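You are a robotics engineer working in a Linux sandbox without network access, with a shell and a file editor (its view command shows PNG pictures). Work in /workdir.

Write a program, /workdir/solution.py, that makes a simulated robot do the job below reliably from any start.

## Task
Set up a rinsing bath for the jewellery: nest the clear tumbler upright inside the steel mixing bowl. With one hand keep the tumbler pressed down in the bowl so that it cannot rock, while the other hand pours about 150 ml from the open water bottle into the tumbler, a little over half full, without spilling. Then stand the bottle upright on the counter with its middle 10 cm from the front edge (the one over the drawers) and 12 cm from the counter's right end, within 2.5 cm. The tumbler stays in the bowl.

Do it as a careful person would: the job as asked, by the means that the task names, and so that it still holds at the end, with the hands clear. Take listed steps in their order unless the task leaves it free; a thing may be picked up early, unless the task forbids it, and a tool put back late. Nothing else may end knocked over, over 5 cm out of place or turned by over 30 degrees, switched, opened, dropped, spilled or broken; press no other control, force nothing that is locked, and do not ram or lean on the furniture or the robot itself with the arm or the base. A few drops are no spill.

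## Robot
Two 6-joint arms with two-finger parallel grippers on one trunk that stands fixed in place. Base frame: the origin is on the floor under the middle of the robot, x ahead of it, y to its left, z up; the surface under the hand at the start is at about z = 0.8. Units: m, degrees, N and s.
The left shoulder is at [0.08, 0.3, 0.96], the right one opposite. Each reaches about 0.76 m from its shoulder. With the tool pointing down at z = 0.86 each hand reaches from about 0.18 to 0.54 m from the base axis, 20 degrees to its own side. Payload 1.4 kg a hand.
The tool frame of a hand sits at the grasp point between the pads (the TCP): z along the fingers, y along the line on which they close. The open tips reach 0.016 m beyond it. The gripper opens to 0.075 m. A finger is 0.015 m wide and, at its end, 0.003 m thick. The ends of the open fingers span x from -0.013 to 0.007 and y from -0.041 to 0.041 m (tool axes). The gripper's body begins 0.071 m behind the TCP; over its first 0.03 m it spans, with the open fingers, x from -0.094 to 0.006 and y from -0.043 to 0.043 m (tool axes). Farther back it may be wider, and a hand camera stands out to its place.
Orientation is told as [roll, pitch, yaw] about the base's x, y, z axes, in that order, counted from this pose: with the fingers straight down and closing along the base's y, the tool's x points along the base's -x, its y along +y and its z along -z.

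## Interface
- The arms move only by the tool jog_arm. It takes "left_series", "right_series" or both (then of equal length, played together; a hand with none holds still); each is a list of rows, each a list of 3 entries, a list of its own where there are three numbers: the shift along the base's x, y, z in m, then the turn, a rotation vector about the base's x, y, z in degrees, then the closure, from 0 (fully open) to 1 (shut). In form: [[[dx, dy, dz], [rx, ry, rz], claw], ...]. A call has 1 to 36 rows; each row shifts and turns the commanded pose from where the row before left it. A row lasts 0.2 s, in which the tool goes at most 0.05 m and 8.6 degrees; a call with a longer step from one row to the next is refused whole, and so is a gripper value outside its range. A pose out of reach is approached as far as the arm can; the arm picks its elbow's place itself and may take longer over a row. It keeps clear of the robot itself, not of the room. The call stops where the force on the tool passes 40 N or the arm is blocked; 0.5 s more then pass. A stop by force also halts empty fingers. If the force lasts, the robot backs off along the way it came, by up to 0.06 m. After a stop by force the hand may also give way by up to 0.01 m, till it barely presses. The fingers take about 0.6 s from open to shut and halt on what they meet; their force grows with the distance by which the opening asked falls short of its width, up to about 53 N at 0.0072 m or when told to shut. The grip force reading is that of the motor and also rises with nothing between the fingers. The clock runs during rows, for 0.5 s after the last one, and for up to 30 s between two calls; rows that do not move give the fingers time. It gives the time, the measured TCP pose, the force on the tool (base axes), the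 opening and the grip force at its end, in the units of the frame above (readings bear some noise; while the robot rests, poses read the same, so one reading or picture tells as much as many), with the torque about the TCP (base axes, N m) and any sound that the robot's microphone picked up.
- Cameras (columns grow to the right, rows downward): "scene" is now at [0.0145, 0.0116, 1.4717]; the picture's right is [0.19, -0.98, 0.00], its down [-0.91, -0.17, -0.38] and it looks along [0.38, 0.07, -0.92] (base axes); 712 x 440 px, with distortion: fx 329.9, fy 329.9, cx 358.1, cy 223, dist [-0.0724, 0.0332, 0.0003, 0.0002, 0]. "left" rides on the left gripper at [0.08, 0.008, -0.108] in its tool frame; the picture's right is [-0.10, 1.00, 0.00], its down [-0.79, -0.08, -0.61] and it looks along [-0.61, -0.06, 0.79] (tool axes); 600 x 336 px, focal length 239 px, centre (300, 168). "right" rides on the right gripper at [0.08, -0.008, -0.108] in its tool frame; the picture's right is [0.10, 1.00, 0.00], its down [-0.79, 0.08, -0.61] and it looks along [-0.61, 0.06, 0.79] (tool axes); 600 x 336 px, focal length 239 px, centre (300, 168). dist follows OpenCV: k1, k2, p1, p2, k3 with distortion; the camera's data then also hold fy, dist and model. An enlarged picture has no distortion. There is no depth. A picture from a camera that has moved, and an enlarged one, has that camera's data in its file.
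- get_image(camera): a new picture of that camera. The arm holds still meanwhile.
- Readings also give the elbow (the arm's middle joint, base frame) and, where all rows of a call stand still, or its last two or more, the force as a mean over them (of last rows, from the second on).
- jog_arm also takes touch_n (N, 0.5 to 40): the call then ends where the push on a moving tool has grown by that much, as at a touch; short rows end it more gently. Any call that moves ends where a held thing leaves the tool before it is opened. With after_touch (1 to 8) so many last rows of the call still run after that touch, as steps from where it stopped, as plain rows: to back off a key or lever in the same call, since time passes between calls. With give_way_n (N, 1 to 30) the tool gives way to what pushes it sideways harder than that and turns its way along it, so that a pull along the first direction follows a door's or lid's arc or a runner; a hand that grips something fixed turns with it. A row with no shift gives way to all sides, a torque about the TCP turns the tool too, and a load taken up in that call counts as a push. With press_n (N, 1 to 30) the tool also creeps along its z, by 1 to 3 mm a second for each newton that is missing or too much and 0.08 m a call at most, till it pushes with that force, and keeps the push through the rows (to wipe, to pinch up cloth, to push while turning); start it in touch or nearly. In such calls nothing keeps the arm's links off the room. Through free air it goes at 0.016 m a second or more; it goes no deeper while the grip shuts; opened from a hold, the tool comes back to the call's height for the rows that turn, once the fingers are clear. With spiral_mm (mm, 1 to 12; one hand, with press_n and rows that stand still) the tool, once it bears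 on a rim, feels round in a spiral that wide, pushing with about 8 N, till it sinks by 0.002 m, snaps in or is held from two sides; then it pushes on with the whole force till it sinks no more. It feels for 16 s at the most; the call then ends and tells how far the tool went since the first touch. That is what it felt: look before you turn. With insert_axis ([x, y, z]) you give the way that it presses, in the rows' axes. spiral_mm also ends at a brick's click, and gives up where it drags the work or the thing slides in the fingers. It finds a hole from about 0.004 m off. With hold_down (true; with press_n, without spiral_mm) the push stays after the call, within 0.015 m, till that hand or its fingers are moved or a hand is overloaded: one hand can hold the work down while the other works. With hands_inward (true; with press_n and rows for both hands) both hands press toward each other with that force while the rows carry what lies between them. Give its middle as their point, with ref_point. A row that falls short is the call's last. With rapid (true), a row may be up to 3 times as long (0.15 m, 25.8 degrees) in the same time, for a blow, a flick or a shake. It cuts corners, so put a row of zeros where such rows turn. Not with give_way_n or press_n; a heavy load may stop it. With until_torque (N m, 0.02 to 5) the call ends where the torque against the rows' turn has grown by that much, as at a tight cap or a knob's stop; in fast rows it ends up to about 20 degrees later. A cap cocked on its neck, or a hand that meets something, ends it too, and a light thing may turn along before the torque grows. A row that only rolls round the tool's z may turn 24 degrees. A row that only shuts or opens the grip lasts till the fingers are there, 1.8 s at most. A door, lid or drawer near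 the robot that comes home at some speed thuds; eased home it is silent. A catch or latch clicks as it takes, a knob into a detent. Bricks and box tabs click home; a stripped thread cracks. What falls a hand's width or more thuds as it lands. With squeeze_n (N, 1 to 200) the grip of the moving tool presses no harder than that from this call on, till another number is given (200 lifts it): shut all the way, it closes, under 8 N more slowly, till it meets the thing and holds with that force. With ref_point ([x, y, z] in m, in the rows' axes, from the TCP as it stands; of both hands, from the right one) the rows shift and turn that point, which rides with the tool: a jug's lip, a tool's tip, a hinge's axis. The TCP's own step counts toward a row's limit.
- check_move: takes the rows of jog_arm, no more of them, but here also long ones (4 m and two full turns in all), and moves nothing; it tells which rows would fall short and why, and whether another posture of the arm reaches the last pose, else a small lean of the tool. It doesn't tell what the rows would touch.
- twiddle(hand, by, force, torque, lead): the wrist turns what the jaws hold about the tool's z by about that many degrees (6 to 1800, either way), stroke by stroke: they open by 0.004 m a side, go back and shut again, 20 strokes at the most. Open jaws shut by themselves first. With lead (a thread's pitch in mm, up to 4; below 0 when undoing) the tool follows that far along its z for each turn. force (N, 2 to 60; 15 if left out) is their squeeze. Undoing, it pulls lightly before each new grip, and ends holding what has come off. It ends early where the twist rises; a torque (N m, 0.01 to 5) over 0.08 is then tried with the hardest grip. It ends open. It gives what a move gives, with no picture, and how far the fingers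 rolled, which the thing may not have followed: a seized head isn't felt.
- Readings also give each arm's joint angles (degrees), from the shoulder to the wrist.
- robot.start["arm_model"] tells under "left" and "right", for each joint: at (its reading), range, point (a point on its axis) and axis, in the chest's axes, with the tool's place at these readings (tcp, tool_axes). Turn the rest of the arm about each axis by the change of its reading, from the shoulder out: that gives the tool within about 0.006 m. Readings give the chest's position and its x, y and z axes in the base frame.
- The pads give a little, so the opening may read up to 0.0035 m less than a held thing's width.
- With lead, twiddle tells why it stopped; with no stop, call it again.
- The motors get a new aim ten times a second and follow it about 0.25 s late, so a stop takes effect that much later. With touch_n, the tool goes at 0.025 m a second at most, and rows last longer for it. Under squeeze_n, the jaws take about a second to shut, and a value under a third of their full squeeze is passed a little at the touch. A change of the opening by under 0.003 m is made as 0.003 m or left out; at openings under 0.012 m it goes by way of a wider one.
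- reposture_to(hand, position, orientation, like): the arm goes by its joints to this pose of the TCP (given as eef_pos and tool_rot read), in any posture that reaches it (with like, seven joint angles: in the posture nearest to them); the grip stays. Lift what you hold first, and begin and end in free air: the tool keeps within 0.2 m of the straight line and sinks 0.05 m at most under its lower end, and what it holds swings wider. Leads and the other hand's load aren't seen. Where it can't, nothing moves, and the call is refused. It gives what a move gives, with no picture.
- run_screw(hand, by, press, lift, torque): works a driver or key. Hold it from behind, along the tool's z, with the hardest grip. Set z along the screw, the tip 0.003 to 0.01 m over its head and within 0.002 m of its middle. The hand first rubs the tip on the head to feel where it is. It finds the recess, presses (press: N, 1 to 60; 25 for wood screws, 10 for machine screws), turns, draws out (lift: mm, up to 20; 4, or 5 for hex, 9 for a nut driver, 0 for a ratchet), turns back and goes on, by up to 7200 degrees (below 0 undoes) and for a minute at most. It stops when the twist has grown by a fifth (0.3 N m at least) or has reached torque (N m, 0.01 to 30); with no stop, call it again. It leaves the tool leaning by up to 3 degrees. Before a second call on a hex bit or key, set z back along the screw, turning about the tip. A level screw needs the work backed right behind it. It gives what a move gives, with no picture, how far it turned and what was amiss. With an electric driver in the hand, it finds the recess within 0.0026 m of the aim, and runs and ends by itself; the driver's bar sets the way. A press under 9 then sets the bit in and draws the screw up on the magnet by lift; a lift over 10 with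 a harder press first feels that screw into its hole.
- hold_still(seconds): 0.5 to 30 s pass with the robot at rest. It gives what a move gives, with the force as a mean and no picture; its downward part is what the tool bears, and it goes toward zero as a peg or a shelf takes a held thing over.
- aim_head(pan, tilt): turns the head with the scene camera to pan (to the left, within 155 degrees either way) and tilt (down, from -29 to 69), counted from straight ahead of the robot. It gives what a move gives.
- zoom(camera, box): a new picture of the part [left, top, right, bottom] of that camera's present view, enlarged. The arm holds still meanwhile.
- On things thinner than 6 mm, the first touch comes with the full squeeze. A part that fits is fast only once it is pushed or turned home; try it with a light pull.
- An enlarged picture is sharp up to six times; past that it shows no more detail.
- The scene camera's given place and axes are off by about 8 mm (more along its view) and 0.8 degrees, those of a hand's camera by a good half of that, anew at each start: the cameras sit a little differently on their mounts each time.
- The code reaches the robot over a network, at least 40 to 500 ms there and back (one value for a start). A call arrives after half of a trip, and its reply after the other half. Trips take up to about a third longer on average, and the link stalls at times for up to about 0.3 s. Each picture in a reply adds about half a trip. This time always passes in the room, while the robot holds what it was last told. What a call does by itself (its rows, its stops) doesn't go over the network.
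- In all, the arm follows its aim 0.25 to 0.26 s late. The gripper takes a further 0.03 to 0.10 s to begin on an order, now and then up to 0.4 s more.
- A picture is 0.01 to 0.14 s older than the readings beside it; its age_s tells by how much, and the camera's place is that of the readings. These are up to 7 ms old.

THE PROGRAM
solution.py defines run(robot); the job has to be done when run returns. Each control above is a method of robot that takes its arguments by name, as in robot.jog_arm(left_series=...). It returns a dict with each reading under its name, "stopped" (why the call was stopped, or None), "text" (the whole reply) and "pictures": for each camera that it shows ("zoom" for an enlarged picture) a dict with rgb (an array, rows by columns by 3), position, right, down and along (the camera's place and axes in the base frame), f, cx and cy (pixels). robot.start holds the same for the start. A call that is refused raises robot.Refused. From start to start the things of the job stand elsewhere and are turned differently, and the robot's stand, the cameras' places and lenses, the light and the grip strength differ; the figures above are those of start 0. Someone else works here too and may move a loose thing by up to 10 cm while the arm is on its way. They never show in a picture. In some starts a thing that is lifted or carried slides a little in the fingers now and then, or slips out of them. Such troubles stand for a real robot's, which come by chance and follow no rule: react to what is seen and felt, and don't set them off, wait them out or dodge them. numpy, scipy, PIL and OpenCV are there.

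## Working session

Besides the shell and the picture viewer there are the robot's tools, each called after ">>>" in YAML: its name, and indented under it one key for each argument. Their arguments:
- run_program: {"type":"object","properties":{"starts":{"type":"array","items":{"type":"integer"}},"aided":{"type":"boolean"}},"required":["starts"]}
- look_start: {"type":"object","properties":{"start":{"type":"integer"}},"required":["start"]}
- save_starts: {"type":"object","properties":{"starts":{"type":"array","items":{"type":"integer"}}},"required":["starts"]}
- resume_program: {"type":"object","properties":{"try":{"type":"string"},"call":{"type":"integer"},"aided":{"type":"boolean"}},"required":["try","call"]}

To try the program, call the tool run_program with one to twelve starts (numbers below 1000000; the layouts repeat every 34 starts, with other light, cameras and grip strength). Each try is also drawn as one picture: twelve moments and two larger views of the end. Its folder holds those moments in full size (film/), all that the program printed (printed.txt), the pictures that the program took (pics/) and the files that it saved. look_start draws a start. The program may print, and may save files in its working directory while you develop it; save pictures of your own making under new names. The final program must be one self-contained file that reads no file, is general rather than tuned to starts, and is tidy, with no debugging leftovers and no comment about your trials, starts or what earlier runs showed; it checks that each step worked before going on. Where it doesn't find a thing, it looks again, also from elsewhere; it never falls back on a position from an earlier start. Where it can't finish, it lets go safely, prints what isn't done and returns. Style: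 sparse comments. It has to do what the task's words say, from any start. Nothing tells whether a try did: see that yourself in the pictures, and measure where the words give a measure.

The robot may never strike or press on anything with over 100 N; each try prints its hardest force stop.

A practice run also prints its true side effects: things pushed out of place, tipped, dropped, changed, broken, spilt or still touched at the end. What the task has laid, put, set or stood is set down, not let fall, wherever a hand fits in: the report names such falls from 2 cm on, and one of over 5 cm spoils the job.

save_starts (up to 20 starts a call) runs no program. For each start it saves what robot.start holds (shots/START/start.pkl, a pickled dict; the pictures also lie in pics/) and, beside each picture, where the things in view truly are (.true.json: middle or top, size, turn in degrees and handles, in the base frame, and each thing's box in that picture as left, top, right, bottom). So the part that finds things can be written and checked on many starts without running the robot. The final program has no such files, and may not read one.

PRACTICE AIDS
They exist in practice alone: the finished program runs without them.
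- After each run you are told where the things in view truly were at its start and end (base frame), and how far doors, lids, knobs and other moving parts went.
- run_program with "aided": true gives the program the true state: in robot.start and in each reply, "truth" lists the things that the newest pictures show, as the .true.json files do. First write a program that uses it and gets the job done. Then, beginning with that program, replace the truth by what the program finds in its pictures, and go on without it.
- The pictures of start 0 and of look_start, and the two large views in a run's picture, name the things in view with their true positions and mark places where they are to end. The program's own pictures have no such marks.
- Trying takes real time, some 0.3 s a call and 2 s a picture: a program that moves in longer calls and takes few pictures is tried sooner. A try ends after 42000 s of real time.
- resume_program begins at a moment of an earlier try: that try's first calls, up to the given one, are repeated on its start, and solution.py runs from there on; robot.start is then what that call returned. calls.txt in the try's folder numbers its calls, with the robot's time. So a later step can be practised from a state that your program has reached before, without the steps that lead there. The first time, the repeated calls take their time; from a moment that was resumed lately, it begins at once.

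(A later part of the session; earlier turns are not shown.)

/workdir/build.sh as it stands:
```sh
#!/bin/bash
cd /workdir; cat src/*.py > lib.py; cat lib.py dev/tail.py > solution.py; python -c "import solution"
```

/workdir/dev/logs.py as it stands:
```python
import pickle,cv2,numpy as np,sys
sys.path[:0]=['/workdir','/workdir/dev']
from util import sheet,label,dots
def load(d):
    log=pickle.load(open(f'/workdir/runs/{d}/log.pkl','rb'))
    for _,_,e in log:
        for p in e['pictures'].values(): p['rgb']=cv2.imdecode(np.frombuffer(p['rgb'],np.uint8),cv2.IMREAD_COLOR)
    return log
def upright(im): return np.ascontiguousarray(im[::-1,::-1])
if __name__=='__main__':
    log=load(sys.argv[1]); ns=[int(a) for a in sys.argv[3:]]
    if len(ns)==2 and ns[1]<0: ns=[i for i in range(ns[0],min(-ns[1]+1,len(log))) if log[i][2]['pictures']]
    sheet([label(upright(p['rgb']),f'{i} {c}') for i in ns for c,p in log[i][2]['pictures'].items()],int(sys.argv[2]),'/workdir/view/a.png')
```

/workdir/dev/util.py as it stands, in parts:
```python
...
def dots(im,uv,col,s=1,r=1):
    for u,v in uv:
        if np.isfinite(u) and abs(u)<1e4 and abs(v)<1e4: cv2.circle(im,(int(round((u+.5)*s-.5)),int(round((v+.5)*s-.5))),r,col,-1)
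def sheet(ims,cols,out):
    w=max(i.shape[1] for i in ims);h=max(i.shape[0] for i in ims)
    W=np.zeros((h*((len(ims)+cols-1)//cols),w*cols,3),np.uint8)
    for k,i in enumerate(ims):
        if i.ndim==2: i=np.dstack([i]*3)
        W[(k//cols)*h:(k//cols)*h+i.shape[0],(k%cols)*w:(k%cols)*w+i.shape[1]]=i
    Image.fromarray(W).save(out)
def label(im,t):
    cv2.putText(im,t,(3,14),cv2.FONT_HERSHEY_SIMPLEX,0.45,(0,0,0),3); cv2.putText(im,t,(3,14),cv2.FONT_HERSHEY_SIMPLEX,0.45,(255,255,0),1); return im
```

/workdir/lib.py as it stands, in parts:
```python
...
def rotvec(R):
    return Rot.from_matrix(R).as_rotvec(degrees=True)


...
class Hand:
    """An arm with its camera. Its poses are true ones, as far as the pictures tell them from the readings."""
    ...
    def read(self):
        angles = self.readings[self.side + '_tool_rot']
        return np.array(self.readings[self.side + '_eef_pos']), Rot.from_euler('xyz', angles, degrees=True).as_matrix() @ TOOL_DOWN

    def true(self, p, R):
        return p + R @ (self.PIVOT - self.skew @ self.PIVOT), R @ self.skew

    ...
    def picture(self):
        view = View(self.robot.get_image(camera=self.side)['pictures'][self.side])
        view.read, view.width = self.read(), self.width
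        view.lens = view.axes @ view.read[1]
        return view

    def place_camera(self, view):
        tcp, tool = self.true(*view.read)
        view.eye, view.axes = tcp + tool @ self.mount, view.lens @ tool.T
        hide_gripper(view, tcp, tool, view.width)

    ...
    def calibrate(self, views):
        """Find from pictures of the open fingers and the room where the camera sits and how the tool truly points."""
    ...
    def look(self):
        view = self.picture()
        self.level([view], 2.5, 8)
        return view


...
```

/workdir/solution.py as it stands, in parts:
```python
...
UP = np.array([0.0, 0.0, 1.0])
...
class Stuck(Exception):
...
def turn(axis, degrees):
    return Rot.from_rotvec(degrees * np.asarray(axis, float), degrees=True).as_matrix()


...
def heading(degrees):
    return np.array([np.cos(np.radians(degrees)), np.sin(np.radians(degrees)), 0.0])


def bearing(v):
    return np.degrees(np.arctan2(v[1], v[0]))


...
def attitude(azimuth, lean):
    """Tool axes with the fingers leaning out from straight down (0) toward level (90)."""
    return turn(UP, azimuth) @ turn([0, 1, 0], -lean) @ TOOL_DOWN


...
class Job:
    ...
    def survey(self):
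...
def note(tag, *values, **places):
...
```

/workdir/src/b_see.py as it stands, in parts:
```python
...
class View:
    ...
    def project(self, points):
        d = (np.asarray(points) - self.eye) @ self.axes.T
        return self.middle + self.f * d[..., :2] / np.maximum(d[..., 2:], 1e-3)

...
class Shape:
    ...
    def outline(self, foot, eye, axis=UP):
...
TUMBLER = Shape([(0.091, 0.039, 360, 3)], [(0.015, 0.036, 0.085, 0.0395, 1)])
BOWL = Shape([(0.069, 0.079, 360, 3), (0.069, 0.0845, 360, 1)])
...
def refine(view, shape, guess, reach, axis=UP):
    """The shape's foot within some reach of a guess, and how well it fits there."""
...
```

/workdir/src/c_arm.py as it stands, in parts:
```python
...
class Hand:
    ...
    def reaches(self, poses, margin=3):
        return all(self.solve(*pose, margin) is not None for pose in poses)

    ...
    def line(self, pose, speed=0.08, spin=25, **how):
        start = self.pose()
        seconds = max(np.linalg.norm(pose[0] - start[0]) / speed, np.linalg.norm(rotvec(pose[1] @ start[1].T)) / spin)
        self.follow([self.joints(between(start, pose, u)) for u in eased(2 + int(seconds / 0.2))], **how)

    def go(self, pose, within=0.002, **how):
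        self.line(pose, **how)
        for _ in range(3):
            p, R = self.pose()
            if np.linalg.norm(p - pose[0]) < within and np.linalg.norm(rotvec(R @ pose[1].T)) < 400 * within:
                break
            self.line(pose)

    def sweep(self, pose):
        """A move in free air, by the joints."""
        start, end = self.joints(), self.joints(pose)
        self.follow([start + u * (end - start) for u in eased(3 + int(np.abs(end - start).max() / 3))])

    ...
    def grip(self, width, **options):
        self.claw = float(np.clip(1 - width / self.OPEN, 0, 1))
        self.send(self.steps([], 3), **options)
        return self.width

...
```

View /workdir/view/a.png

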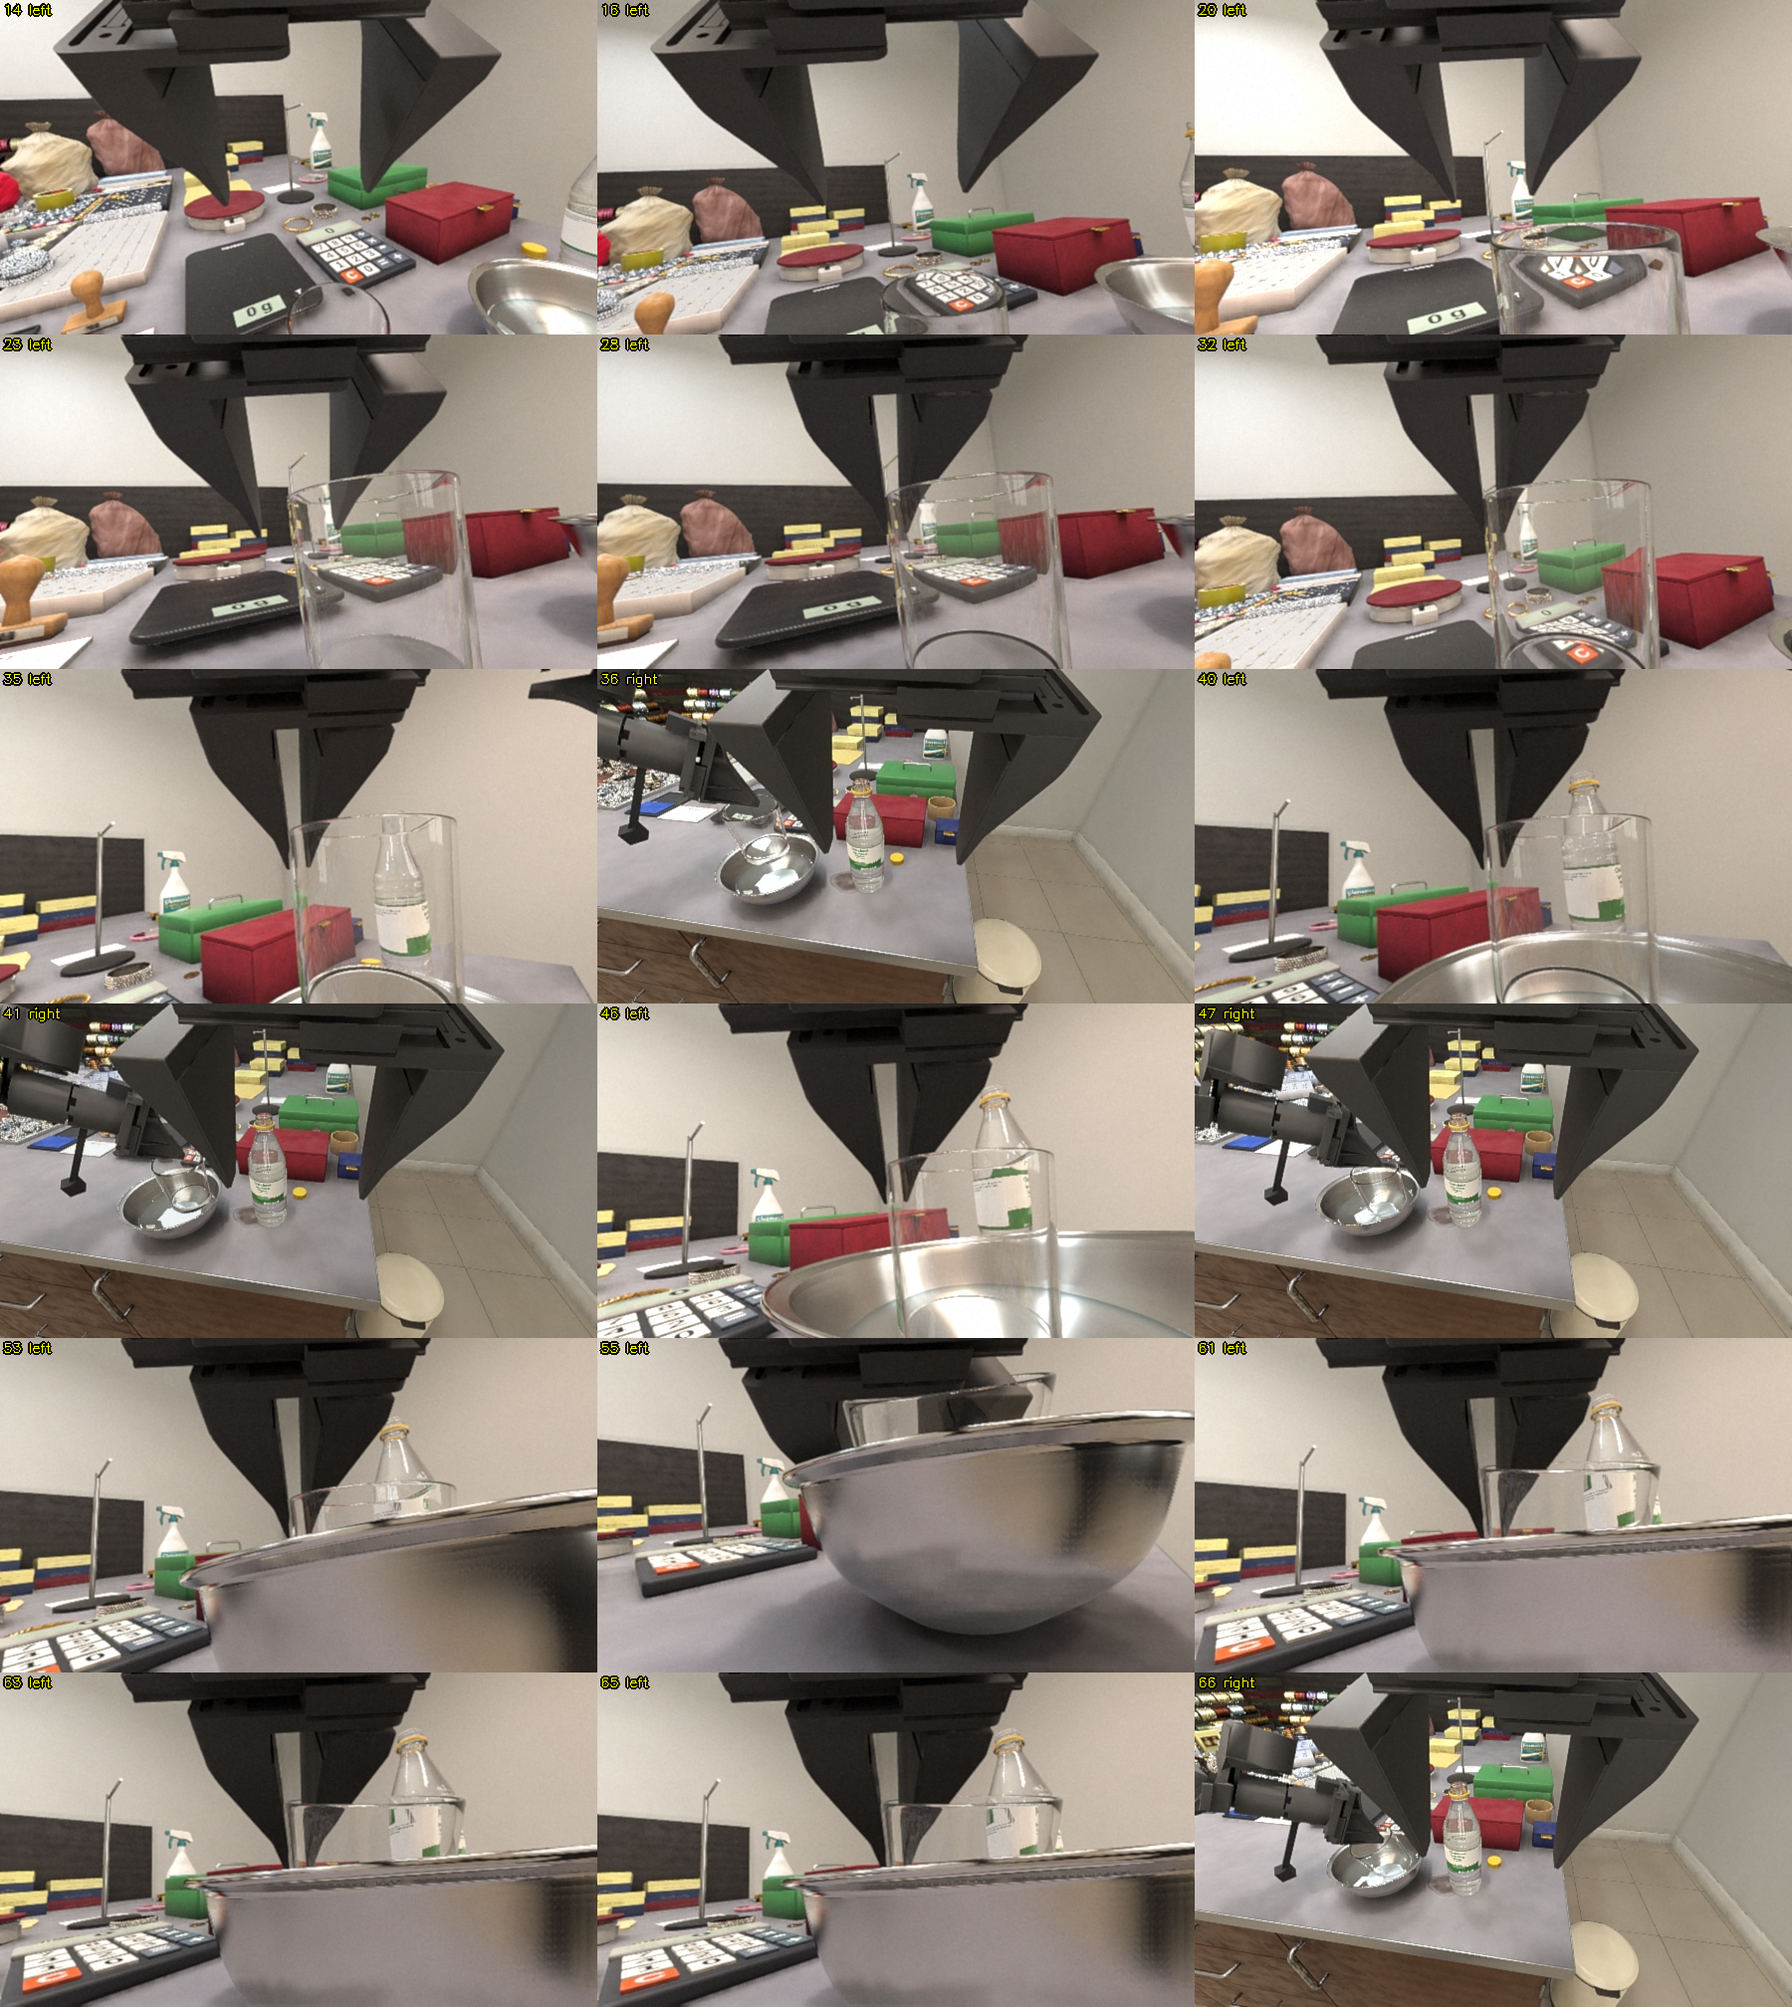

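```bash
cd /workdir && cat >> dev/logs.py <<'E'
def views(d):
    "every hand picture of a run as a placed View, by call number"
    import lib
    log=load(d); out={}; truth={}
    class R:
        start=log[0][2]
        def get_image(self,camera): return self.reply
    r=R(); readings=dict(r.start); H={s:lib.Hand(r,s,readings) for s in('left','right')}; first={'left':[],'right':[]}
    for i,(name,kw,e) in enumerate(log):
        for t in e.get('truth') or []:
            if 'centre' in t: truth[t['name']]=t
        if 'left_eef_pos' in e: readings.update(e)
        if name in('get_image','zoom') and kw['camera'] in H:
            s=kw['camera']; h=H[s]; r.reply={'pictures':{s:list(e['pictures'].values())[0]}}
            if len(first[s])<3:
                v=h.picture(); first[s].append(v)
                if len(first[s])==3: h.calibrate(first[s])
            elif name=='zoom': v=h.picture(); h.place_camera(v)
            else: v=h.look()
            v.side=s; v.truth=dict(truth); v.hand=h; v.n=i; out[i]=v
            v.T={k:np.array(truth[n]['centre'])-[0,0,z] for k,n,z in(('bowl','wash bowl',.035),('tumbler','tumbler',.046),('bottle','water bottle',.1065)) if n in truth}
        for v in out.values():
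            if not hasattr(v,'pose') and len(first[v.side])==3: v.pose=v.hand.true(*v.read); v.skew=v.hand.skew.copy(); v.mount=v.hand.mount
    return out,log
def show(v,*outlines,s=1.5,text='',mask=False):
    im=cv2.resize((v.rgb*(0.6+0.4*v.free[...,None])).astype(np.uint8) if mask else v.rgb,None,fx=s,fy=s,interpolation=cv2.INTER_CUBIC)
    for o,c in zip(outlines,[(255,0,255),(0,255,0),(0,200,255),(255,255,0)]): dots(im,v.project(o),c,s)
    return label(upright(im),f'{v.n} {text}')
E
python - <<'E'
s=open('/workdir/dev/logs.py').read(); i=s.index("if __name__"); j=s.index("def views")
open('/workdir/dev/logs.py','w').write(s[:i]+s[j:]+s[i:j])
E
cat > /tmp/t.py <<'E'
import sys; sys.path.insert(0,'dev')
from logs import *; from lib import *
np.set_printoptions(precision=1,suppress=True,linewidth=170)
ims=[]
for d,ns in(('010_start5',(20,23,28,46)),('010_start14',(24,30,43,52))):
    V,log=views(d); print(d,[(n,rotvec(v.skew).round(1).tolist()) for n,v in V.items() if v.side=='left'][2::2])
    for n in ns:
        v=V[n]; p,R=v.pose; g=v.T['tumbler']
        f,s=refine(v,TUMBLER,g,.014)
        ims.append(show(v,TUMBLER.outline(f,v.eye)[0],*([BOWL.outline(refine(v,BOWL,v.T['bowl'],.014)[0],v.eye)[0]] if n>40 else []),text=f'{s:.2f} {(f-g)*1000}',s=2.2)[220:,300:1200])
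sheet(ims,2,'view/a.png')
E
python /tmp/t.py
```

```text
010_start5 [(8, [-0.4, -1.5, 1.2]), (16, [-1.0, -0.9, 1.4]), (23, [-1.0, -1.1, 1.3]), (32, [-0.7, -0.6, 1.5]), (40, [-0.8, -0.4, 2.1]), (53, [-0.9, -1.6, 2.1]), (61, [-0.6, -0.8, 2.0]), (65, [-0.4, -1.0, 2.1])]
010_start14 [(8, [0.5, 2.3, -0.9]), (17, [1.3, 2.6, -1.2]), (24, [0.6, 2.1, -1.4]), (33, [1.1, 3.2, -1.6]), (40, [0.8, 3.1, -1.1]), (50, [1.1, 3.1, -1.3]), (57, [0.3, 2.5, -1.3]), (61, [0.1, 2.2, -1.1])]
```

View /workdir/view/a.png

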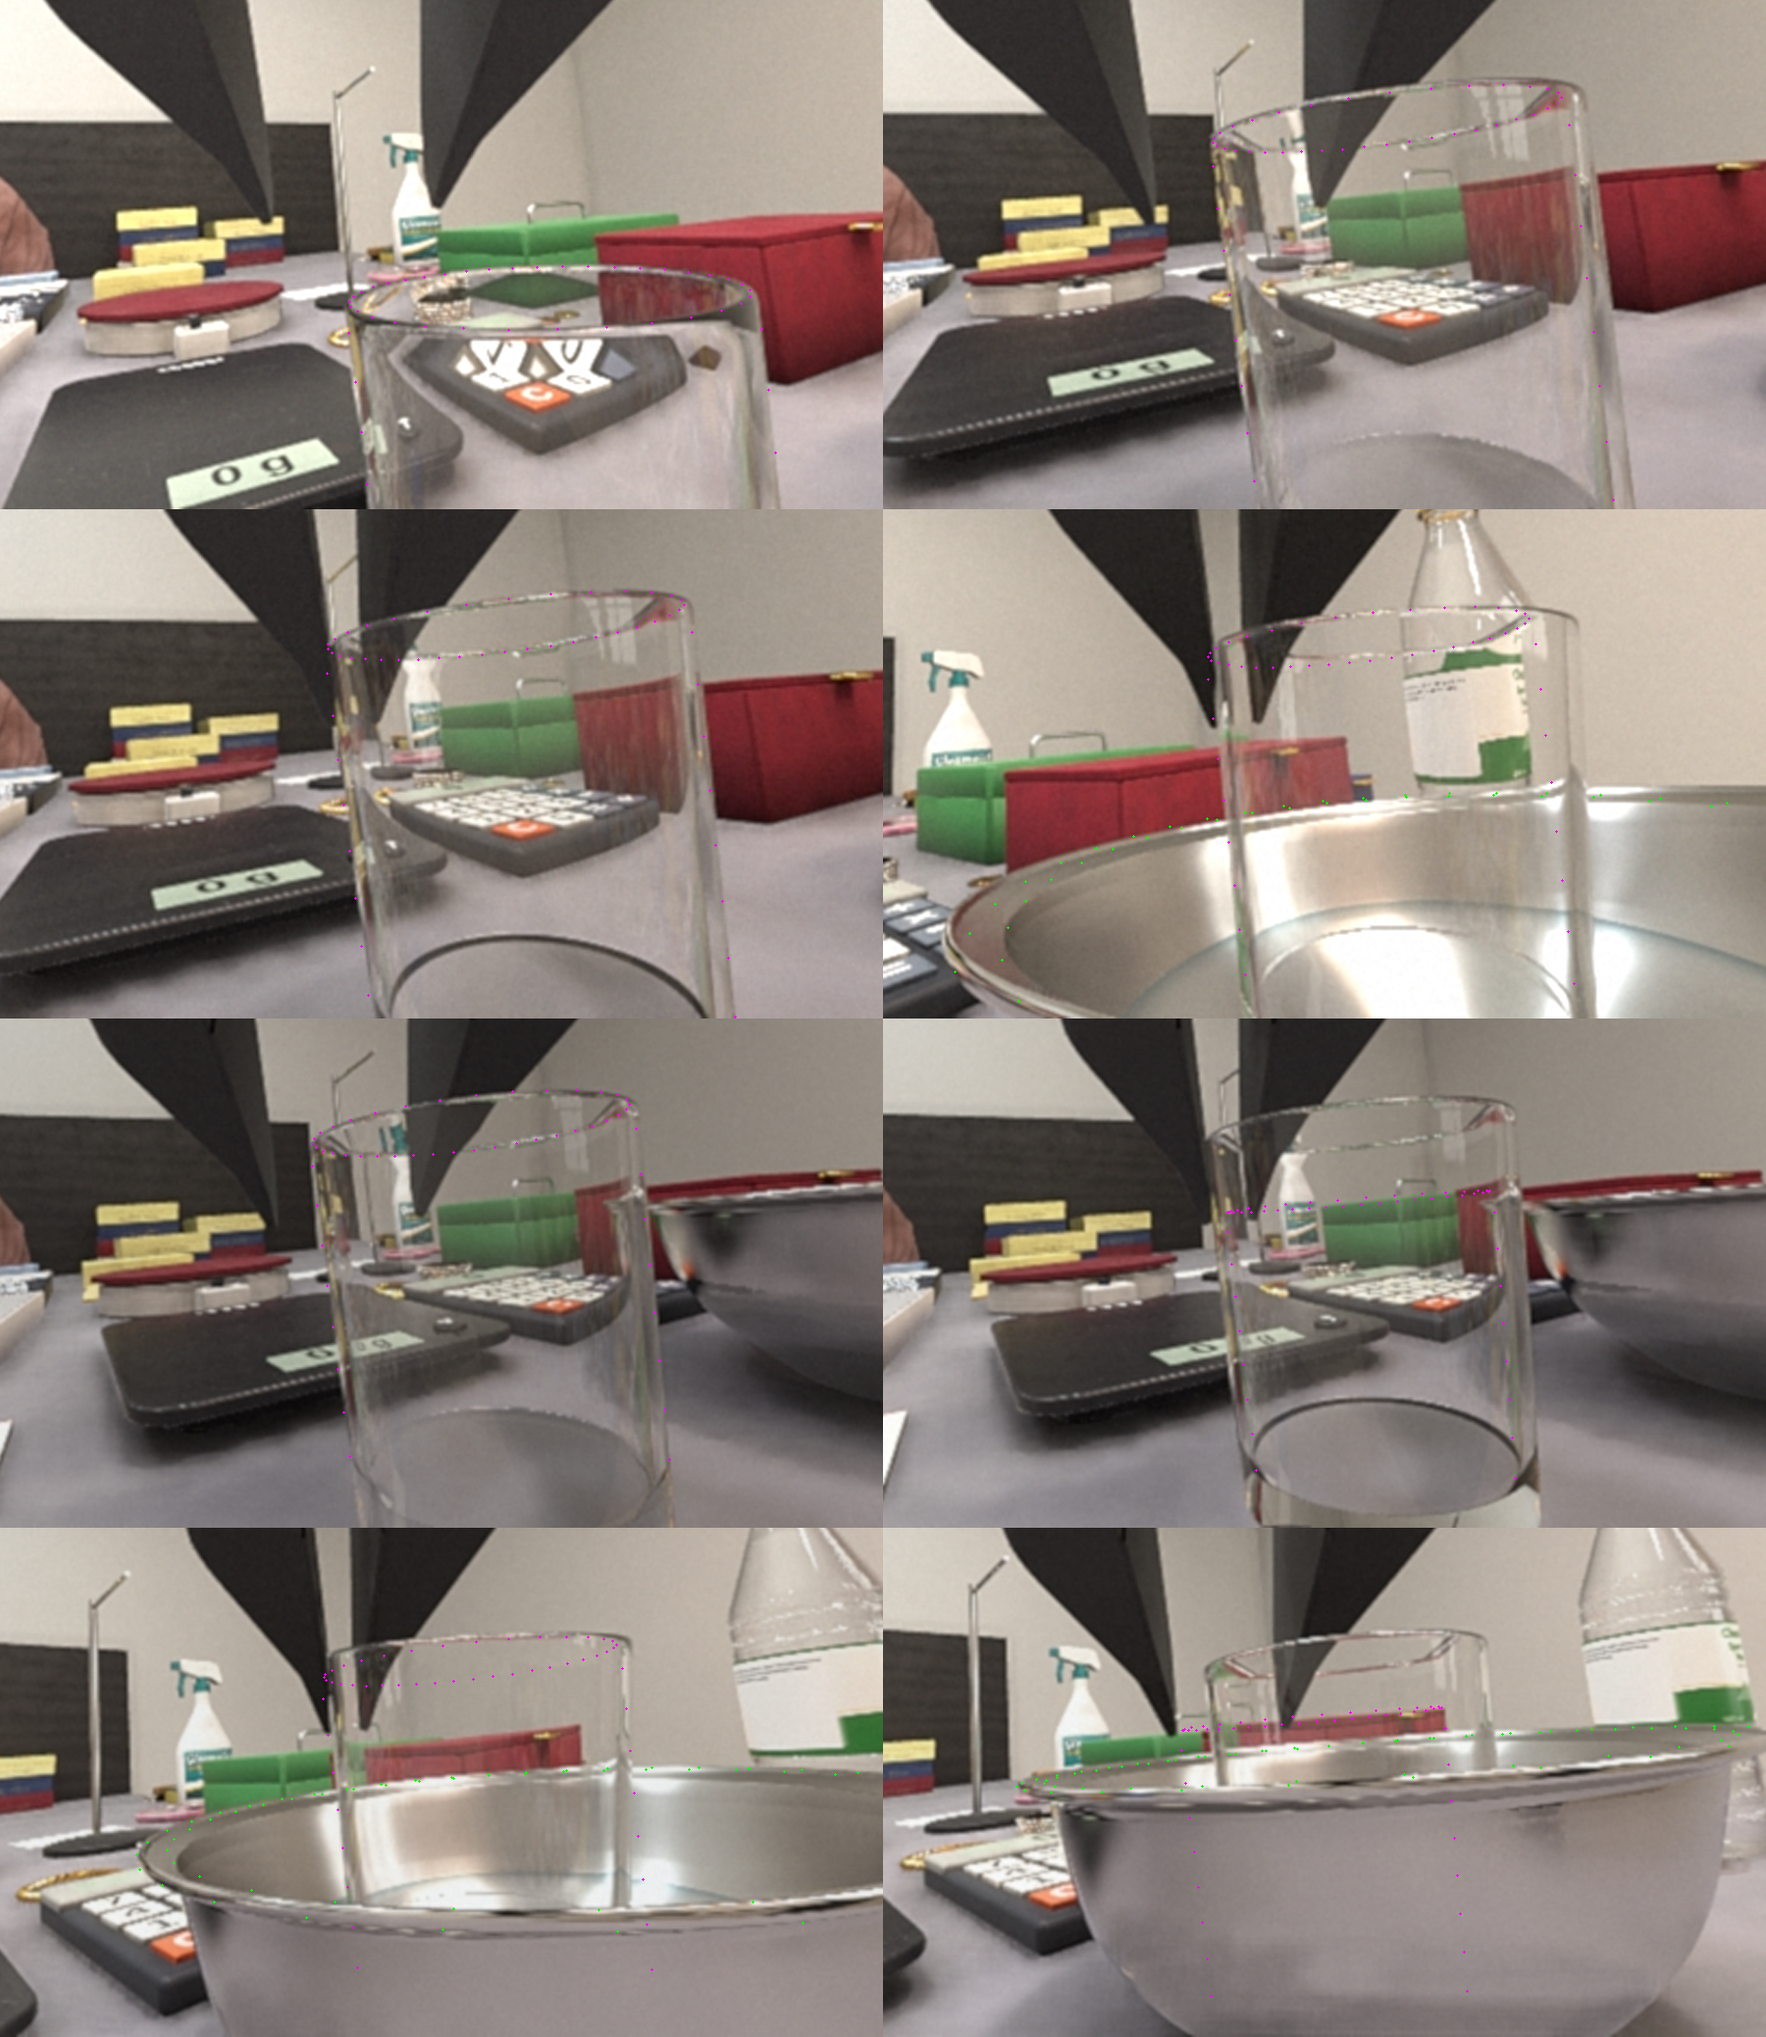

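```bash
cd /workdir && python - <<'E'
f='src/c_arm.py'; s=open(f).read()
a=s.index("    def go(self"); b=s.index("    def sweep(")
s=s[:a]+'''    def go(self, pose, within=0.002, **how):
        """A straight move with small corrections. Tells whether the hand got there; it does not push on if it did not."""
        self.line(pose, **how)
        for k in range(4):
            p, R = self.pose()
            short, askew = np.linalg.norm(p - pose[0]), np.linalg.norm(rotvec(R @ pose[1].T))
            if k == 3 or short > max(within, 0.016 - 0.004 * k) or short < within and askew < 400 * within:
                return short < max(within, 0.008)
            self.line(pose)

'''+s[b:]
s+='''
    def face(self, target, distance, lean):
        """Put the camera where the target shows below the fingers, about this far away."""
        azimuth = bearing(target - self.chain.base)
        for lean in range(lean, 70, 2):
            R = attitude(azimuth, lean)
            pose = target - distance * attitude(azimuth, lean + 19)[:, 2] - R @ self.mount, R
            if self.reaches([pose]):
                return self.sweep(pose)
        raise Stuck(f'the {self.side} hand cannot get a view')
'''
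open(f,'w').write(s)
E
cat > dev/x1.py <<'E'
def _run(robot):
    job = Job(robot); job.survey(); hand = job.left; job.lean = 60
    hand.face(job.tumbler + 0.05 * UP, 0.27, 30)
    job.tumbler, s = refine(hand.look(), TUMBLER, job.tumbler, 0.016); note('face', s, tumbler=job.tumbler)
    def pinch(above, roll, ahead, deep):
        azimuth = bearing(job.tumbler - hand.chain.base) - 10
        rim = job.tumbler + (0.092 - deep + above) * UP
        return rim + 0.0355 * heading(azimuth + 90) + ahead * heading(azimuth), turn(heading(azimuth), -roll) @ attitude(azimuth, 60)
    hand.sweep(pinch(0.06, 0, 0, 0))
    for a in [(0, .003, .007), (4, .003, .007), (4, -.003, .007), (4, .009, .007), (4, -.001, .001), (4, .005, .001), (4, -.007, .001), (6, -.001, .001)]:
        hand.grip(0.04)
        hand.go(pinch(0.04, *a))
        job.tumbler, s = refine(hand.look(), TUMBLER, job.tumbler, 0.012); note('look', s, *a, tumbler=job.tumbler)
        hand.go(pinch(0, *a), 0.0015); hand.grip(0, squeeze_n=30); p, R = hand.pose()
        hand.look(); note('   pinched', hand.width, tumbler=job.tumbler)
        hand.load_at = R.T @ (job.tumbler + 0.04 * UP - p)
        hand.line((p + 0.02 * UP, R), speed=0.015, weight=2.3); hand.go((p + 0.02 * UP, R))
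        hand.look(); note('   lifted', hand.width, tumbler=job.tumbler + 0.02 * UP)
        hand.line((p + 0.004 * UP, R), speed=0.02); hand.line((p, R), speed=0.005, weight=0)
E
./build.sh && cat dev/x1.py >> solution.py; python - <<'E'
import sys; sys.path.insert(0,'/workdir/dev')
from logs import *
for i,(n,kw,e) in enumerate(load('010_start14')):
    for t in e.get('truth') or []:
        if t['name']=='tumbler' and i>22: print(i,t['centre'],t['tilt'],end='; ')
E
```

```text
23 [0.649, 0.154, 0.846] 0; 24 [0.649, 0.154, 0.846] 0; 25 [0.649, 0.154, 0.846] 0; 26 [0.649, 0.154, 0.846] 0; 27 [0.649, 0.154, 0.846] 0; 28 [0.649, 0.154, 0.846] 0; 29 [0.648, 0.152, 0.847] 1; 30 [0.648, 0.152, 0.847] 1; 31 [0.653, 0.155, 0.849] 4; 32 [0.659, 0.153, 0.932] 6; 33 [0.659, 0.153, 0.932] 6; 34 [0.635, -0.017, 0.941] 8; 35 [0.633, -0.019, 0.925] 7; 36 [0.632, -0.019, 0.921] 7; 37 [0.632, -0.019, 0.921] 7; 38 [0.632, -0.019, 0.921] 7; 39 [0.632, -0.019, 0.882] 6; 40 [0.632, -0.019, 0.882] 6; 41 [0.632, -0.019, 0.882] 6; 42 [0.628, -0.021, 0.864] 7; 43 [0.628, -0.021, 0.864] 7; 44 [0.628, -0.021, 0.864] 7; 45 [0.621, -0.021, 0.855] 7; 46 [0.618, -0.019, 0.854] 7; 47 [0.617, -0.018, 0.854] 7; 48 [0.616, -0.017, 0.854] 6; 49 [0.616, -0.017, 0.853] 6; 50 [0.616, -0.017, 0.853] 6; 51 [0.617, -0.019, 0.85] 0; 52 [0.617, -0.019, 0.85] 0; 53 [0.617, -0.019, 0.85] 0; 54 [0.617, -0.019, 0.85] 0; 55 [0.617, -0.019, 0.85] 0; 56 [0.62, -0.02, 0.851] 2; 57 [0.62, -0.02, 0.851] 2; 58 [0.62, -0.02, 0.851] 1; 59 [0.62, -0.02, 0.851] 1; 60 [0.62, -0.02, 0.851] 1; 61 [0.62, -0.02, 0.851] 1; 62 [0.62, -0.02, 0.851] 1; 63 [0.62, -0.02, 0.851] 1; 64 [0.62, -0.02, 0.851] 1; 65 [0.62, -0.02, 0.851] 1; 66 [0.62, -0.02, 0.851] 1; 67 [0.62, -0.02, 0.851] 1; 68 [0.62, -0.02, 0.851] 1; 69 [0.62, -0.02, 0.851]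 1; 70 [0.62, -0.02, 0.851] 1; 71 [0.62, -0.02, 0.851] 1; 72 [0.62, -0.02, 0.851] 1; 73 [0.62, -0.02, 0.851] 1; 74 [0.62, -0.02, 0.851] 1; 75 [0.62, -0.019, 0.851] 1; 76 [0.62, -0.019, 0.851] 1; 77 [0.62, -0.019, 0.851] 1; 78 [0.62, -0.019, 0.851] 1; 79 [0.62, -0.019, 0.851] 1; 80 [0.62, -0.019, 0.851] 1; 81 [0.62, -0.019, 0.851] 1; 82 [0.62, -0.019, 0.851] 1; 83 [0.62, -0.019, 0.85] 1; 84 [0.62, -0.019, 0.85] 1; 85 [0.62, -0.019, 0.85] 1; 86 [0.62, -0.019, 0.85] 1; 87 [0.62, -0.019, 0.85] 1; 
```

>>> run_program:
  starts: [14,1]
  aided: true

```text
start 14: the program ran to its end; ended at 213 s after 135 calls; force stops 0; side effects: tumbler is still touched; picture: runs/011_start14/film.png
truly, at the start (base frame, m): tumbler middle [0.649, 0.154, 0.846], turned 20.0 degrees; wash bowl top [0.616, -0.016, 0.804], turned -85.0 degrees; water bottle middle [0.573, -0.247, 0.906], turned -97.0 degrees; counter packing end top [0.59, -0.08, 0.8], turned -90.0 degrees; lid middle [0.66, -0.3, 0.806], turned -90.0 degrees; top right drawer middle [0.641, 0.381, 0.667], slid to 0.0 (shut 0.0, open 0.36); wash bowl middle [0.616, -0.016, 0.835], turned -85.0 degrees; receipt pad middle [0.765, 0.33, 0.802], turned -90.0 degrees; long gift box lid middle [0.772, -0.245, 0.879], turned to -0.0 degrees (shut 0.0, open 100.0); long gift box middle [0.772, -0.245, 0.837], turned -90.0 degrees; ring box lid middle [0.769, -0.412, 0.84], turned to -0.0 degrees (shut 0.0, open 100.0); ring box middle [0.77, -0.412, 0.818], turned -90.0 degrees; ink pad middle [0.769, 0.455, 0.806], turned -90.0 degrees; counter scale tare button middle [0.749, 0.09, 0.819], slid to -0.0 (shut 0.0, open 0.002); plus key middle [0.747, -0.086, 0.815], slid to -0.0 (shut 0.0,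 open 0.002); equals key middle [0.747, -0.055, 0.815], slid to -0.0 (shut 0.0, open 0.002)
truly, at the end (base frame, m): tumbler middle [0.673, 0.117, 0.848], turned 99.0 degrees; wash bowl top [0.616, -0.016, 0.804], turned -85.0 degrees; water bottle middle [0.573, -0.247, 0.906], turned -97.0 degrees; counter packing end top [0.59, -0.08, 0.8], turned -90.0 degrees; counter scale middle [0.835, 0.145, 0.809], turned -90.0 degrees; 1 key middle [0.777, 0.007, 0.815], slid to -0.0 (shut 0.0, open 0.002); wash bowl middle [0.616, -0.016, 0.835], turned -85.0 degrees; 4 key middle [0.807, 0.007, 0.815], slid to -0.0 (shut 0.0, open 0.002); 2 key middle [0.777, -0.024, 0.815], slid to -0.0 (shut 0.0, open 0.002); receipt pad middle [0.765, 0.33, 0.802], turned -90.0 degrees; 7 key middle [0.837, 0.007, 0.815], slid to -0.0 (shut 0.0, open 0.002); 5 key middle [0.807, -0.024, 0.815], slid to -0.0 (shut 0.0, open 0.002); equals key middle [0.747, -0.055, 0.815], slid to -0.0 (shut 0.0, open 0.002); 3 key middle [0.777, -0.055, 0.815], slid to -0.0 (shut 0.0, open 0.002); 8 key middle [0.837, -0.024, 0.815], slid to -0.0 (shut 0.0, open 0.002); desk calculator middle [0.815, -0.04, 0.809], turned -90.0 degrees
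truly, parts that move: top right drawer slides from 0 (shut) to 360 (open) mm: 0 at the start, 0 to 0 on the way, 0 at the end; long gift box lid turns from 0 (shut) to 100 (open) degrees: -0 at the start, -0 to -0 on the way, -0 at the end; ring box lid turns from 0 (shut) to 100 (open) degrees: -0 at the start, -0 to -0 on the way, -0 at the end; counter scale tare button slides from 0 (shut) to 2 (open) mm: -0 at the start, -0 to -0 on the way, -0 at the end; plus key slides from 0 (shut) to 2 (open) mm: -0 at the start, -0 to -0 on the way, -0 at the end; equals key slides from 0 (shut) to 2 (open) mm: -0 at the start, -0 to -0 on the way, -0 at the end; minus key slides from 0 (shut) to 2 (open) mm: -0 at the start, -0 to -0 on the way, -0 at the end; 1 key slides from 0 (shut) to 2 (open) mm: -0 at the start, -0 to -0 on the way, -0 at the end

start 1: the program ran to its end; ended at 257 s after 126 calls; force stops 0; side effects: tumbler is still touched; picture: runs/011_start1/film.png
truly, at the start (base frame, m): tumbler middle [0.462, 0.273, 0.846], turned 150.0 degrees; wash bowl top [0.434, 0.017, 0.804], turned -100.0 degrees; water bottle middle [0.458, -0.214, 0.906], turned -40.0 degrees; counter packing end top [0.49, -0.03, 0.8], turned -90.0 degrees; lid middle [0.56, -0.25, 0.806], turned -90.0 degrees; wash bowl middle [0.434, 0.017, 0.835], turned -100.0 degrees; top right drawer middle [0.541, 0.431, 0.667], slid to 0.0 (shut 0.0, open 0.36); ring box lid middle [0.669, -0.362, 0.84], turned to -0.0 degrees (shut 0.0, open 100.0); ring box middle [0.67, -0.362, 0.818], turned -90.0 degrees; receipt pad middle [0.665, 0.38, 0.802], turned -90.0 degrees; long gift box lid middle [0.672, -0.195, 0.879], turned to -0.0 degrees (shut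 0.0, open 100.0); counter scale tare button middle [0.649, 0.14, 0.819], slid to -0.0 (shut 0.0, open 0.002); long gift box middle [0.672, -0.195, 0.837], turned -90.0 degrees; clear key middle [0.647, 0.057, 0.815], slid to -0.0 (shut 0.0, open 0.002); ink pad middle [0.669, 0.505, 0.806], turned -90.0 degrees; plus key middle [0.647, -0.036, 0.815], slid to -0.0 (shut 0.0, open 0.002)
truly, at the end (base frame, m): tumbler middle [0.495, 0.272, 0.847], turned -168.0 degrees; wash bowl top [0.434, 0.017, 0.804], turned -100.0 degrees; water bottle middle [0.458, -0.214, 0.906], turned -40.0 degrees; counter packing end top [0.49, -0.03, 0.8], turned -90.0 degrees; receipt pad middle [0.665, 0.38, 0.802], turned -90.0 degrees; top right drawer middle [0.541, 0.431, 0.667], slid to 0.0 (shut 0.0, open 0.36); rubber stamp middle [0.75, 0.385, 0.839], turned -90.0 degrees; ink pad middle [0.669, 0.505, 0.806], turned -90.0 degrees; counter scale middle [0.735, 0.195, 0.809], turned -90.0 degrees; clear key middle [0.647, 0.057, 0.815], slid to -0.0 (shut 0.0, open 0.002); wash bowl middle [0.434, 0.017, 0.835], turned -100.0 degrees; 1 key middle [0.677, 0.057, 0.815], slid to -0.0 (shut 0.0, open 0.002); ink pad lid middle [0.741, 0.505, 0.804], turned to 178.0 degrees (shut 0.0, open 178.0); 0 key middle [0.647, 0.026, 0.815], slid to -0.0 (shut 0.0, open 0.002); 4 key middle [0.707, 0.057, 0.815], slid to -0.0 (shut 0.0, open 0.002); 2 key middle [0.677, 0.026, 0.815], slid to -0.0 (shut 0.0, open 0.002)
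truly, parts that move: top right drawer slides from 0 (shut) to 360 (open) mm: 0 at the start, 0 to 0 on the way, 0 at the end; ring box lid turns from 0 (shut) to 100 (open) degrees: -0 at the start, -0 to -0 on the way, -0 at the end; long gift box lid turns from 0 (shut) to 100 (open) degrees: -0 at the start, -0 to -0 on the way, -0 at the end; counter scale tare button slides from 0 (shut) to 2 (open) mm: -0 at the start, -0 to -0 on the way, -0 at the end; clear key slides from 0 (shut) to 2 (open) mm: -0 at the start, -0 to -0 on the way, -0 at the end; plus key slides from 0 (shut) to 2 (open) mm: -0 at the start, -0 to -0 on the way, -0 at the end; 0 key slides from 0 (shut) to 2 (open) mm: -0 at the start, -0 to -0 on the way, -0 at the end; 1 key slides from 0 (shut) to 2 (open) mm: -0 at the start, -0 to -0 on the way, -0 at the end
```

```bash
cd /workdir && cat runs/011_*/notes.txt
```

```text
12 survey 0.765 0.809 0.560 bowl[1,4,-2] tumbler[7,-1,1] bottle[9,7,-5] corner[-2,6,0]
14 face 0.793 tumbler[6,-4,-1]
18 look 0.761 0.000 0.003 0.007 tumbler[3,-2,-1]
22    pinched 0.009 tumbler[4,-2,-1]
26    lifted 0.008 tumbler[2,-4,2]t4
33 look 0.689 4.0 0.003 0.007 tumbler[10,-3,-1]
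37    pinched 0.007 tumbler[2,-1,-2]t1
41    lifted 0.007 tumbler[2,-2,-1]t1
47 look 0.617 4.0 -0.003 0.007 tumbler[9,-4,-2]
53    pinched 0.008 tumbler[9,-5,-2]
56    lifted 0.008 tumbler[10,-5,1]t1
62 look 0.746 4.0 0.009 0.007 tumbler[5,-3,-1]
68    pinched 0.010 tumbler[2,-2,-1]t1
72    lifted 0.009 tumbler[2,-2,0]t1
78 look 0.751 4.0 -0.001 0.001 tumbler[5,-2,0]
82    pinched 0.005 tumbler[1,2,-1]t1
85    lifted 0.005 tumbler[3,1,0]t1
91 look 0.794 4.0 0.005 0.001 tumbler[5,-3,-1]
95    pinched 0.005 tumbler[-5,2,-2]t1
98    lifted 0.005 tumbler[-5,0,0]t1
104 look 0.639 4.0 -0.007 0.001 tumbler[5,-2,-1]
108    pinched 0.005 tumbler[9,-2,-2]t2
111    lifted 0.005 tumbler[9,-4,1]t1
117 look 0.791 6.0 -0.001 0.001 tumbler[5,-1,-1]
121    pinched 0.006 tumbler[5,-1,-2]t2
124    lifted 0.006 tumbler[5,-2,-1]t2
12 survey 0.712 0.579 0.628 bowl[6,-6,-6] tumbler[5,-4,0] bottle[8,-6,1] corner[-2,-10,0]
14 face 0.681 tumbler[-2,-4,3]
21 look 0.645 0.000 0.003 0.007 tumbler[-1,-2,7]
25    pinched 0.009 tumbler[-4,-2,7]
31    lifted 0.008 tumbler[-9,-3,8]t5
36 look 0.497 4.0 0.003 0.007 tumbler[4,-6,9]
39    pinched 0.000 tumbler[4,-6,9]
43    lifted 0.000 tumbler[4,-6,29]
48 look 0.491 4.0 -0.003 0.007 tumbler[11,-12,9]
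52    pinched 0.007 tumbler[2,-1,8]t1
56    lifted 0.007 tumbler[1,-1,9]t1
63 look 0.639 4.0 0.009 0.007 tumbler[-1,-5,7]
69    pinched 0.009 tumbler[-6,-2,7]t1
73    lifted 0.009 tumbler[-6,-2,10]
81 look 0.637 4.0 -0.001 0.001 tumbler[1,-2,8]
84    pinched 0.000 tumbler[1,-2,8]
88    lifted 0.000 tumbler[1,-2,28]
93 look 0.517 4.0 0.005 0.001 tumbler[10,-12,9]
99    pinched 0.005 tumbler[-8,10,7]t4
102    lifted 0.005 tumbler[-2,7,27]t3
108 look 0.630 4.0 -0.007 0.001 tumbler[0,-3,8]
114    pinched 0.005 tumbler[0,-3,8]t1
118    lifted 0.005 tumbler[1,-3,11]
126 look 0.685 6.0 -0.001 0.001 tumbler[1,-4,6]
129    pinched 0.006 tumbler[-3,0,3]t5
133    lifted 0.006 tumbler[-2,0,6]t5
```

```bash
cd /workdir && cat > /tmp/t.py <<'E'
import sys; sys.path.insert(0,'dev')
from logs import *; from lib import *
np.set_printoptions(precision=1,suppress=True,linewidth=170)
ims=[]
V,log=views('011_start14')
for i in list(range(33,40))+list(range(78,86))+list(range(93,100)):
    n,kw,e=log[i]
    if n=='jog_arm': print(i,len(kw['left_series']),(np.sum([r[0] for r in kw['left_series']],0)*1000),np.array(e['left_eef_pos'])*1000,e['left_joint angles'],e['left_gripper_width'],e['stopped'],round(e['t'],1),[t['centre'] for t in e['truth'] if t['name']=='tumbler'])
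for n in (36,39,81,84,93,99):
    v=V[n]; g=v.T['tumbler']+[0,-.003,.007]
    f,s=refine(v,TUMBLER,g,.014)
    ims.append(show(v,TUMBLER.outline(f,v.eye)[0],text=f'{s:.2f} {(f-g)*1000}',s=2.2)[220:,300:1200])
sheet(ims,2,'view/a.png')
E
python /tmp/t.py
```

```text
33 23 [ -9.    3.  -44.1] [664.4 179.6 899.1] [8.1, 42.4, 0.0, 86.2, -10.4, 75.9, -8.2] 0.0076 None 59.3 [[0.652, 0.153, 0.848]]
34 3 [0. 0. 0.] [665.5 178.9 900.6] [8.1, 42.4, 0.0, 86.2, -10.9, 76.0, -8.0] 0.0396 None 60.7 [[0.655, 0.154, 0.846]]
35 5 [ 0.6  3.7 35.7] [663.7 179.7 912.7] [7.4, 42.1, 0.0, 81.6, -3.1, 73.6, -6.6] 0.0396 None 62.3 [[0.655, 0.154, 0.846]]
37 4 [ 12.8  -0.8 -14.7] [677.3 179.1 918.9] [7.2, 43.7, 0.0, 79.6, -5.5, 73.6, -5.6] 0.0396 None 63.9 [[0.655, 0.154, 0.846]]
38 3 [0. 0. 0.] [678.6 179.5 918.2] [7.1, 44.0, 0.0, 79.3, -5.7, 73.6, -5.5] 0.0 None 66.3 [[0.655, 0.154, 0.846]]
78 3 [ 0.7  2.  13.9] [673.1 169.6 941.2] [8.1, 42.3, 0.0, 75.4, 1.8, 73.5, -6.2] 0.0398 None 128.1 [[0.661, 0.139, 0.846]]
79 3 [0.3 1.  1.8] [675.2 170.1 947.3] [8.0, 41.9, 0.0, 75.4, 1.0, 73.4, -5.9] 0.0398 None 129.3 [[0.661, 0.139, 0.846]]
80 3 [-1.8  0.5 -4.3] [674.2 170.6 945.1] [7.9, 41.8, 0.0, 76.1, 0.5, 73.4, -6.0] 0.0398 None 130.5 [[0.661, 0.139, 0.846]]
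82 5 [  2.3  -1.  -41. ] [677.4 170.1 922.7] [8.1, 43.4, 0.0, 80.0, -6.7, 74.0, -6.0] 0.0398 None 132.4 [[0.661, 0.139, 0.846]]
83 3 [0. 0. 0.] [676.2 170.7 919.2] [8.1, 43.4, 0.0, 80.7, -7.4, 73.9, -6.0] 0.0 None 134.8 [[0.661, 0.139, 0.846]]
85 9 [ 7.7 -2.9 44.2] [681.7 168.6 941.2] [8.1, 42.7, 0.0, 77.9, -5.4, 73.5, -5.9] 0.0 None 137.4 [[0.661, 0.139, 0.846]]
94 4 [ 19.8 -13.5 -11. ] [693.1 159.1 911.6] [8.9, 48.8, 0.0, 71.8, -2.7, 74.1, -5.9] 0.04 None 150.8 [[0.662, 0.14, 0.846]]
95 3 [-1.7 -2.8 -6.8] [693.3 157.  909.6] [9.1, 49.2, 0.0, 71.6, -2.8, 74.1, -5.9] 0.04 None 152.0 [[0.663, 0.14, 0.846]]
96 3 [-1.9 -0.7 -4.8] [693.6 156.3 909.4] [9.1, 49.2, 0.0, 71.8, -3.2, 74.0, -5.9] 0.04 None 153.2 [[0.664, 0.14, 0.846]]
97 3 [-2.2  0.  -4.6] [693.5 156.1 909. ] [9.1, 49.3, 0.0, 71.8, -3.2, 74.0, -5.9] 0.04 None 154.4 [[0.664, 0.14, 0.846]]
98 3 [0. 0. 0.] [691.6 151.4 905.2] [9.4, 49.6, 0.0, 71.9, -3.3, 73.2, -5.9] 0.005 None 157.0 [[0.679, 0.117, 0.848]]
```

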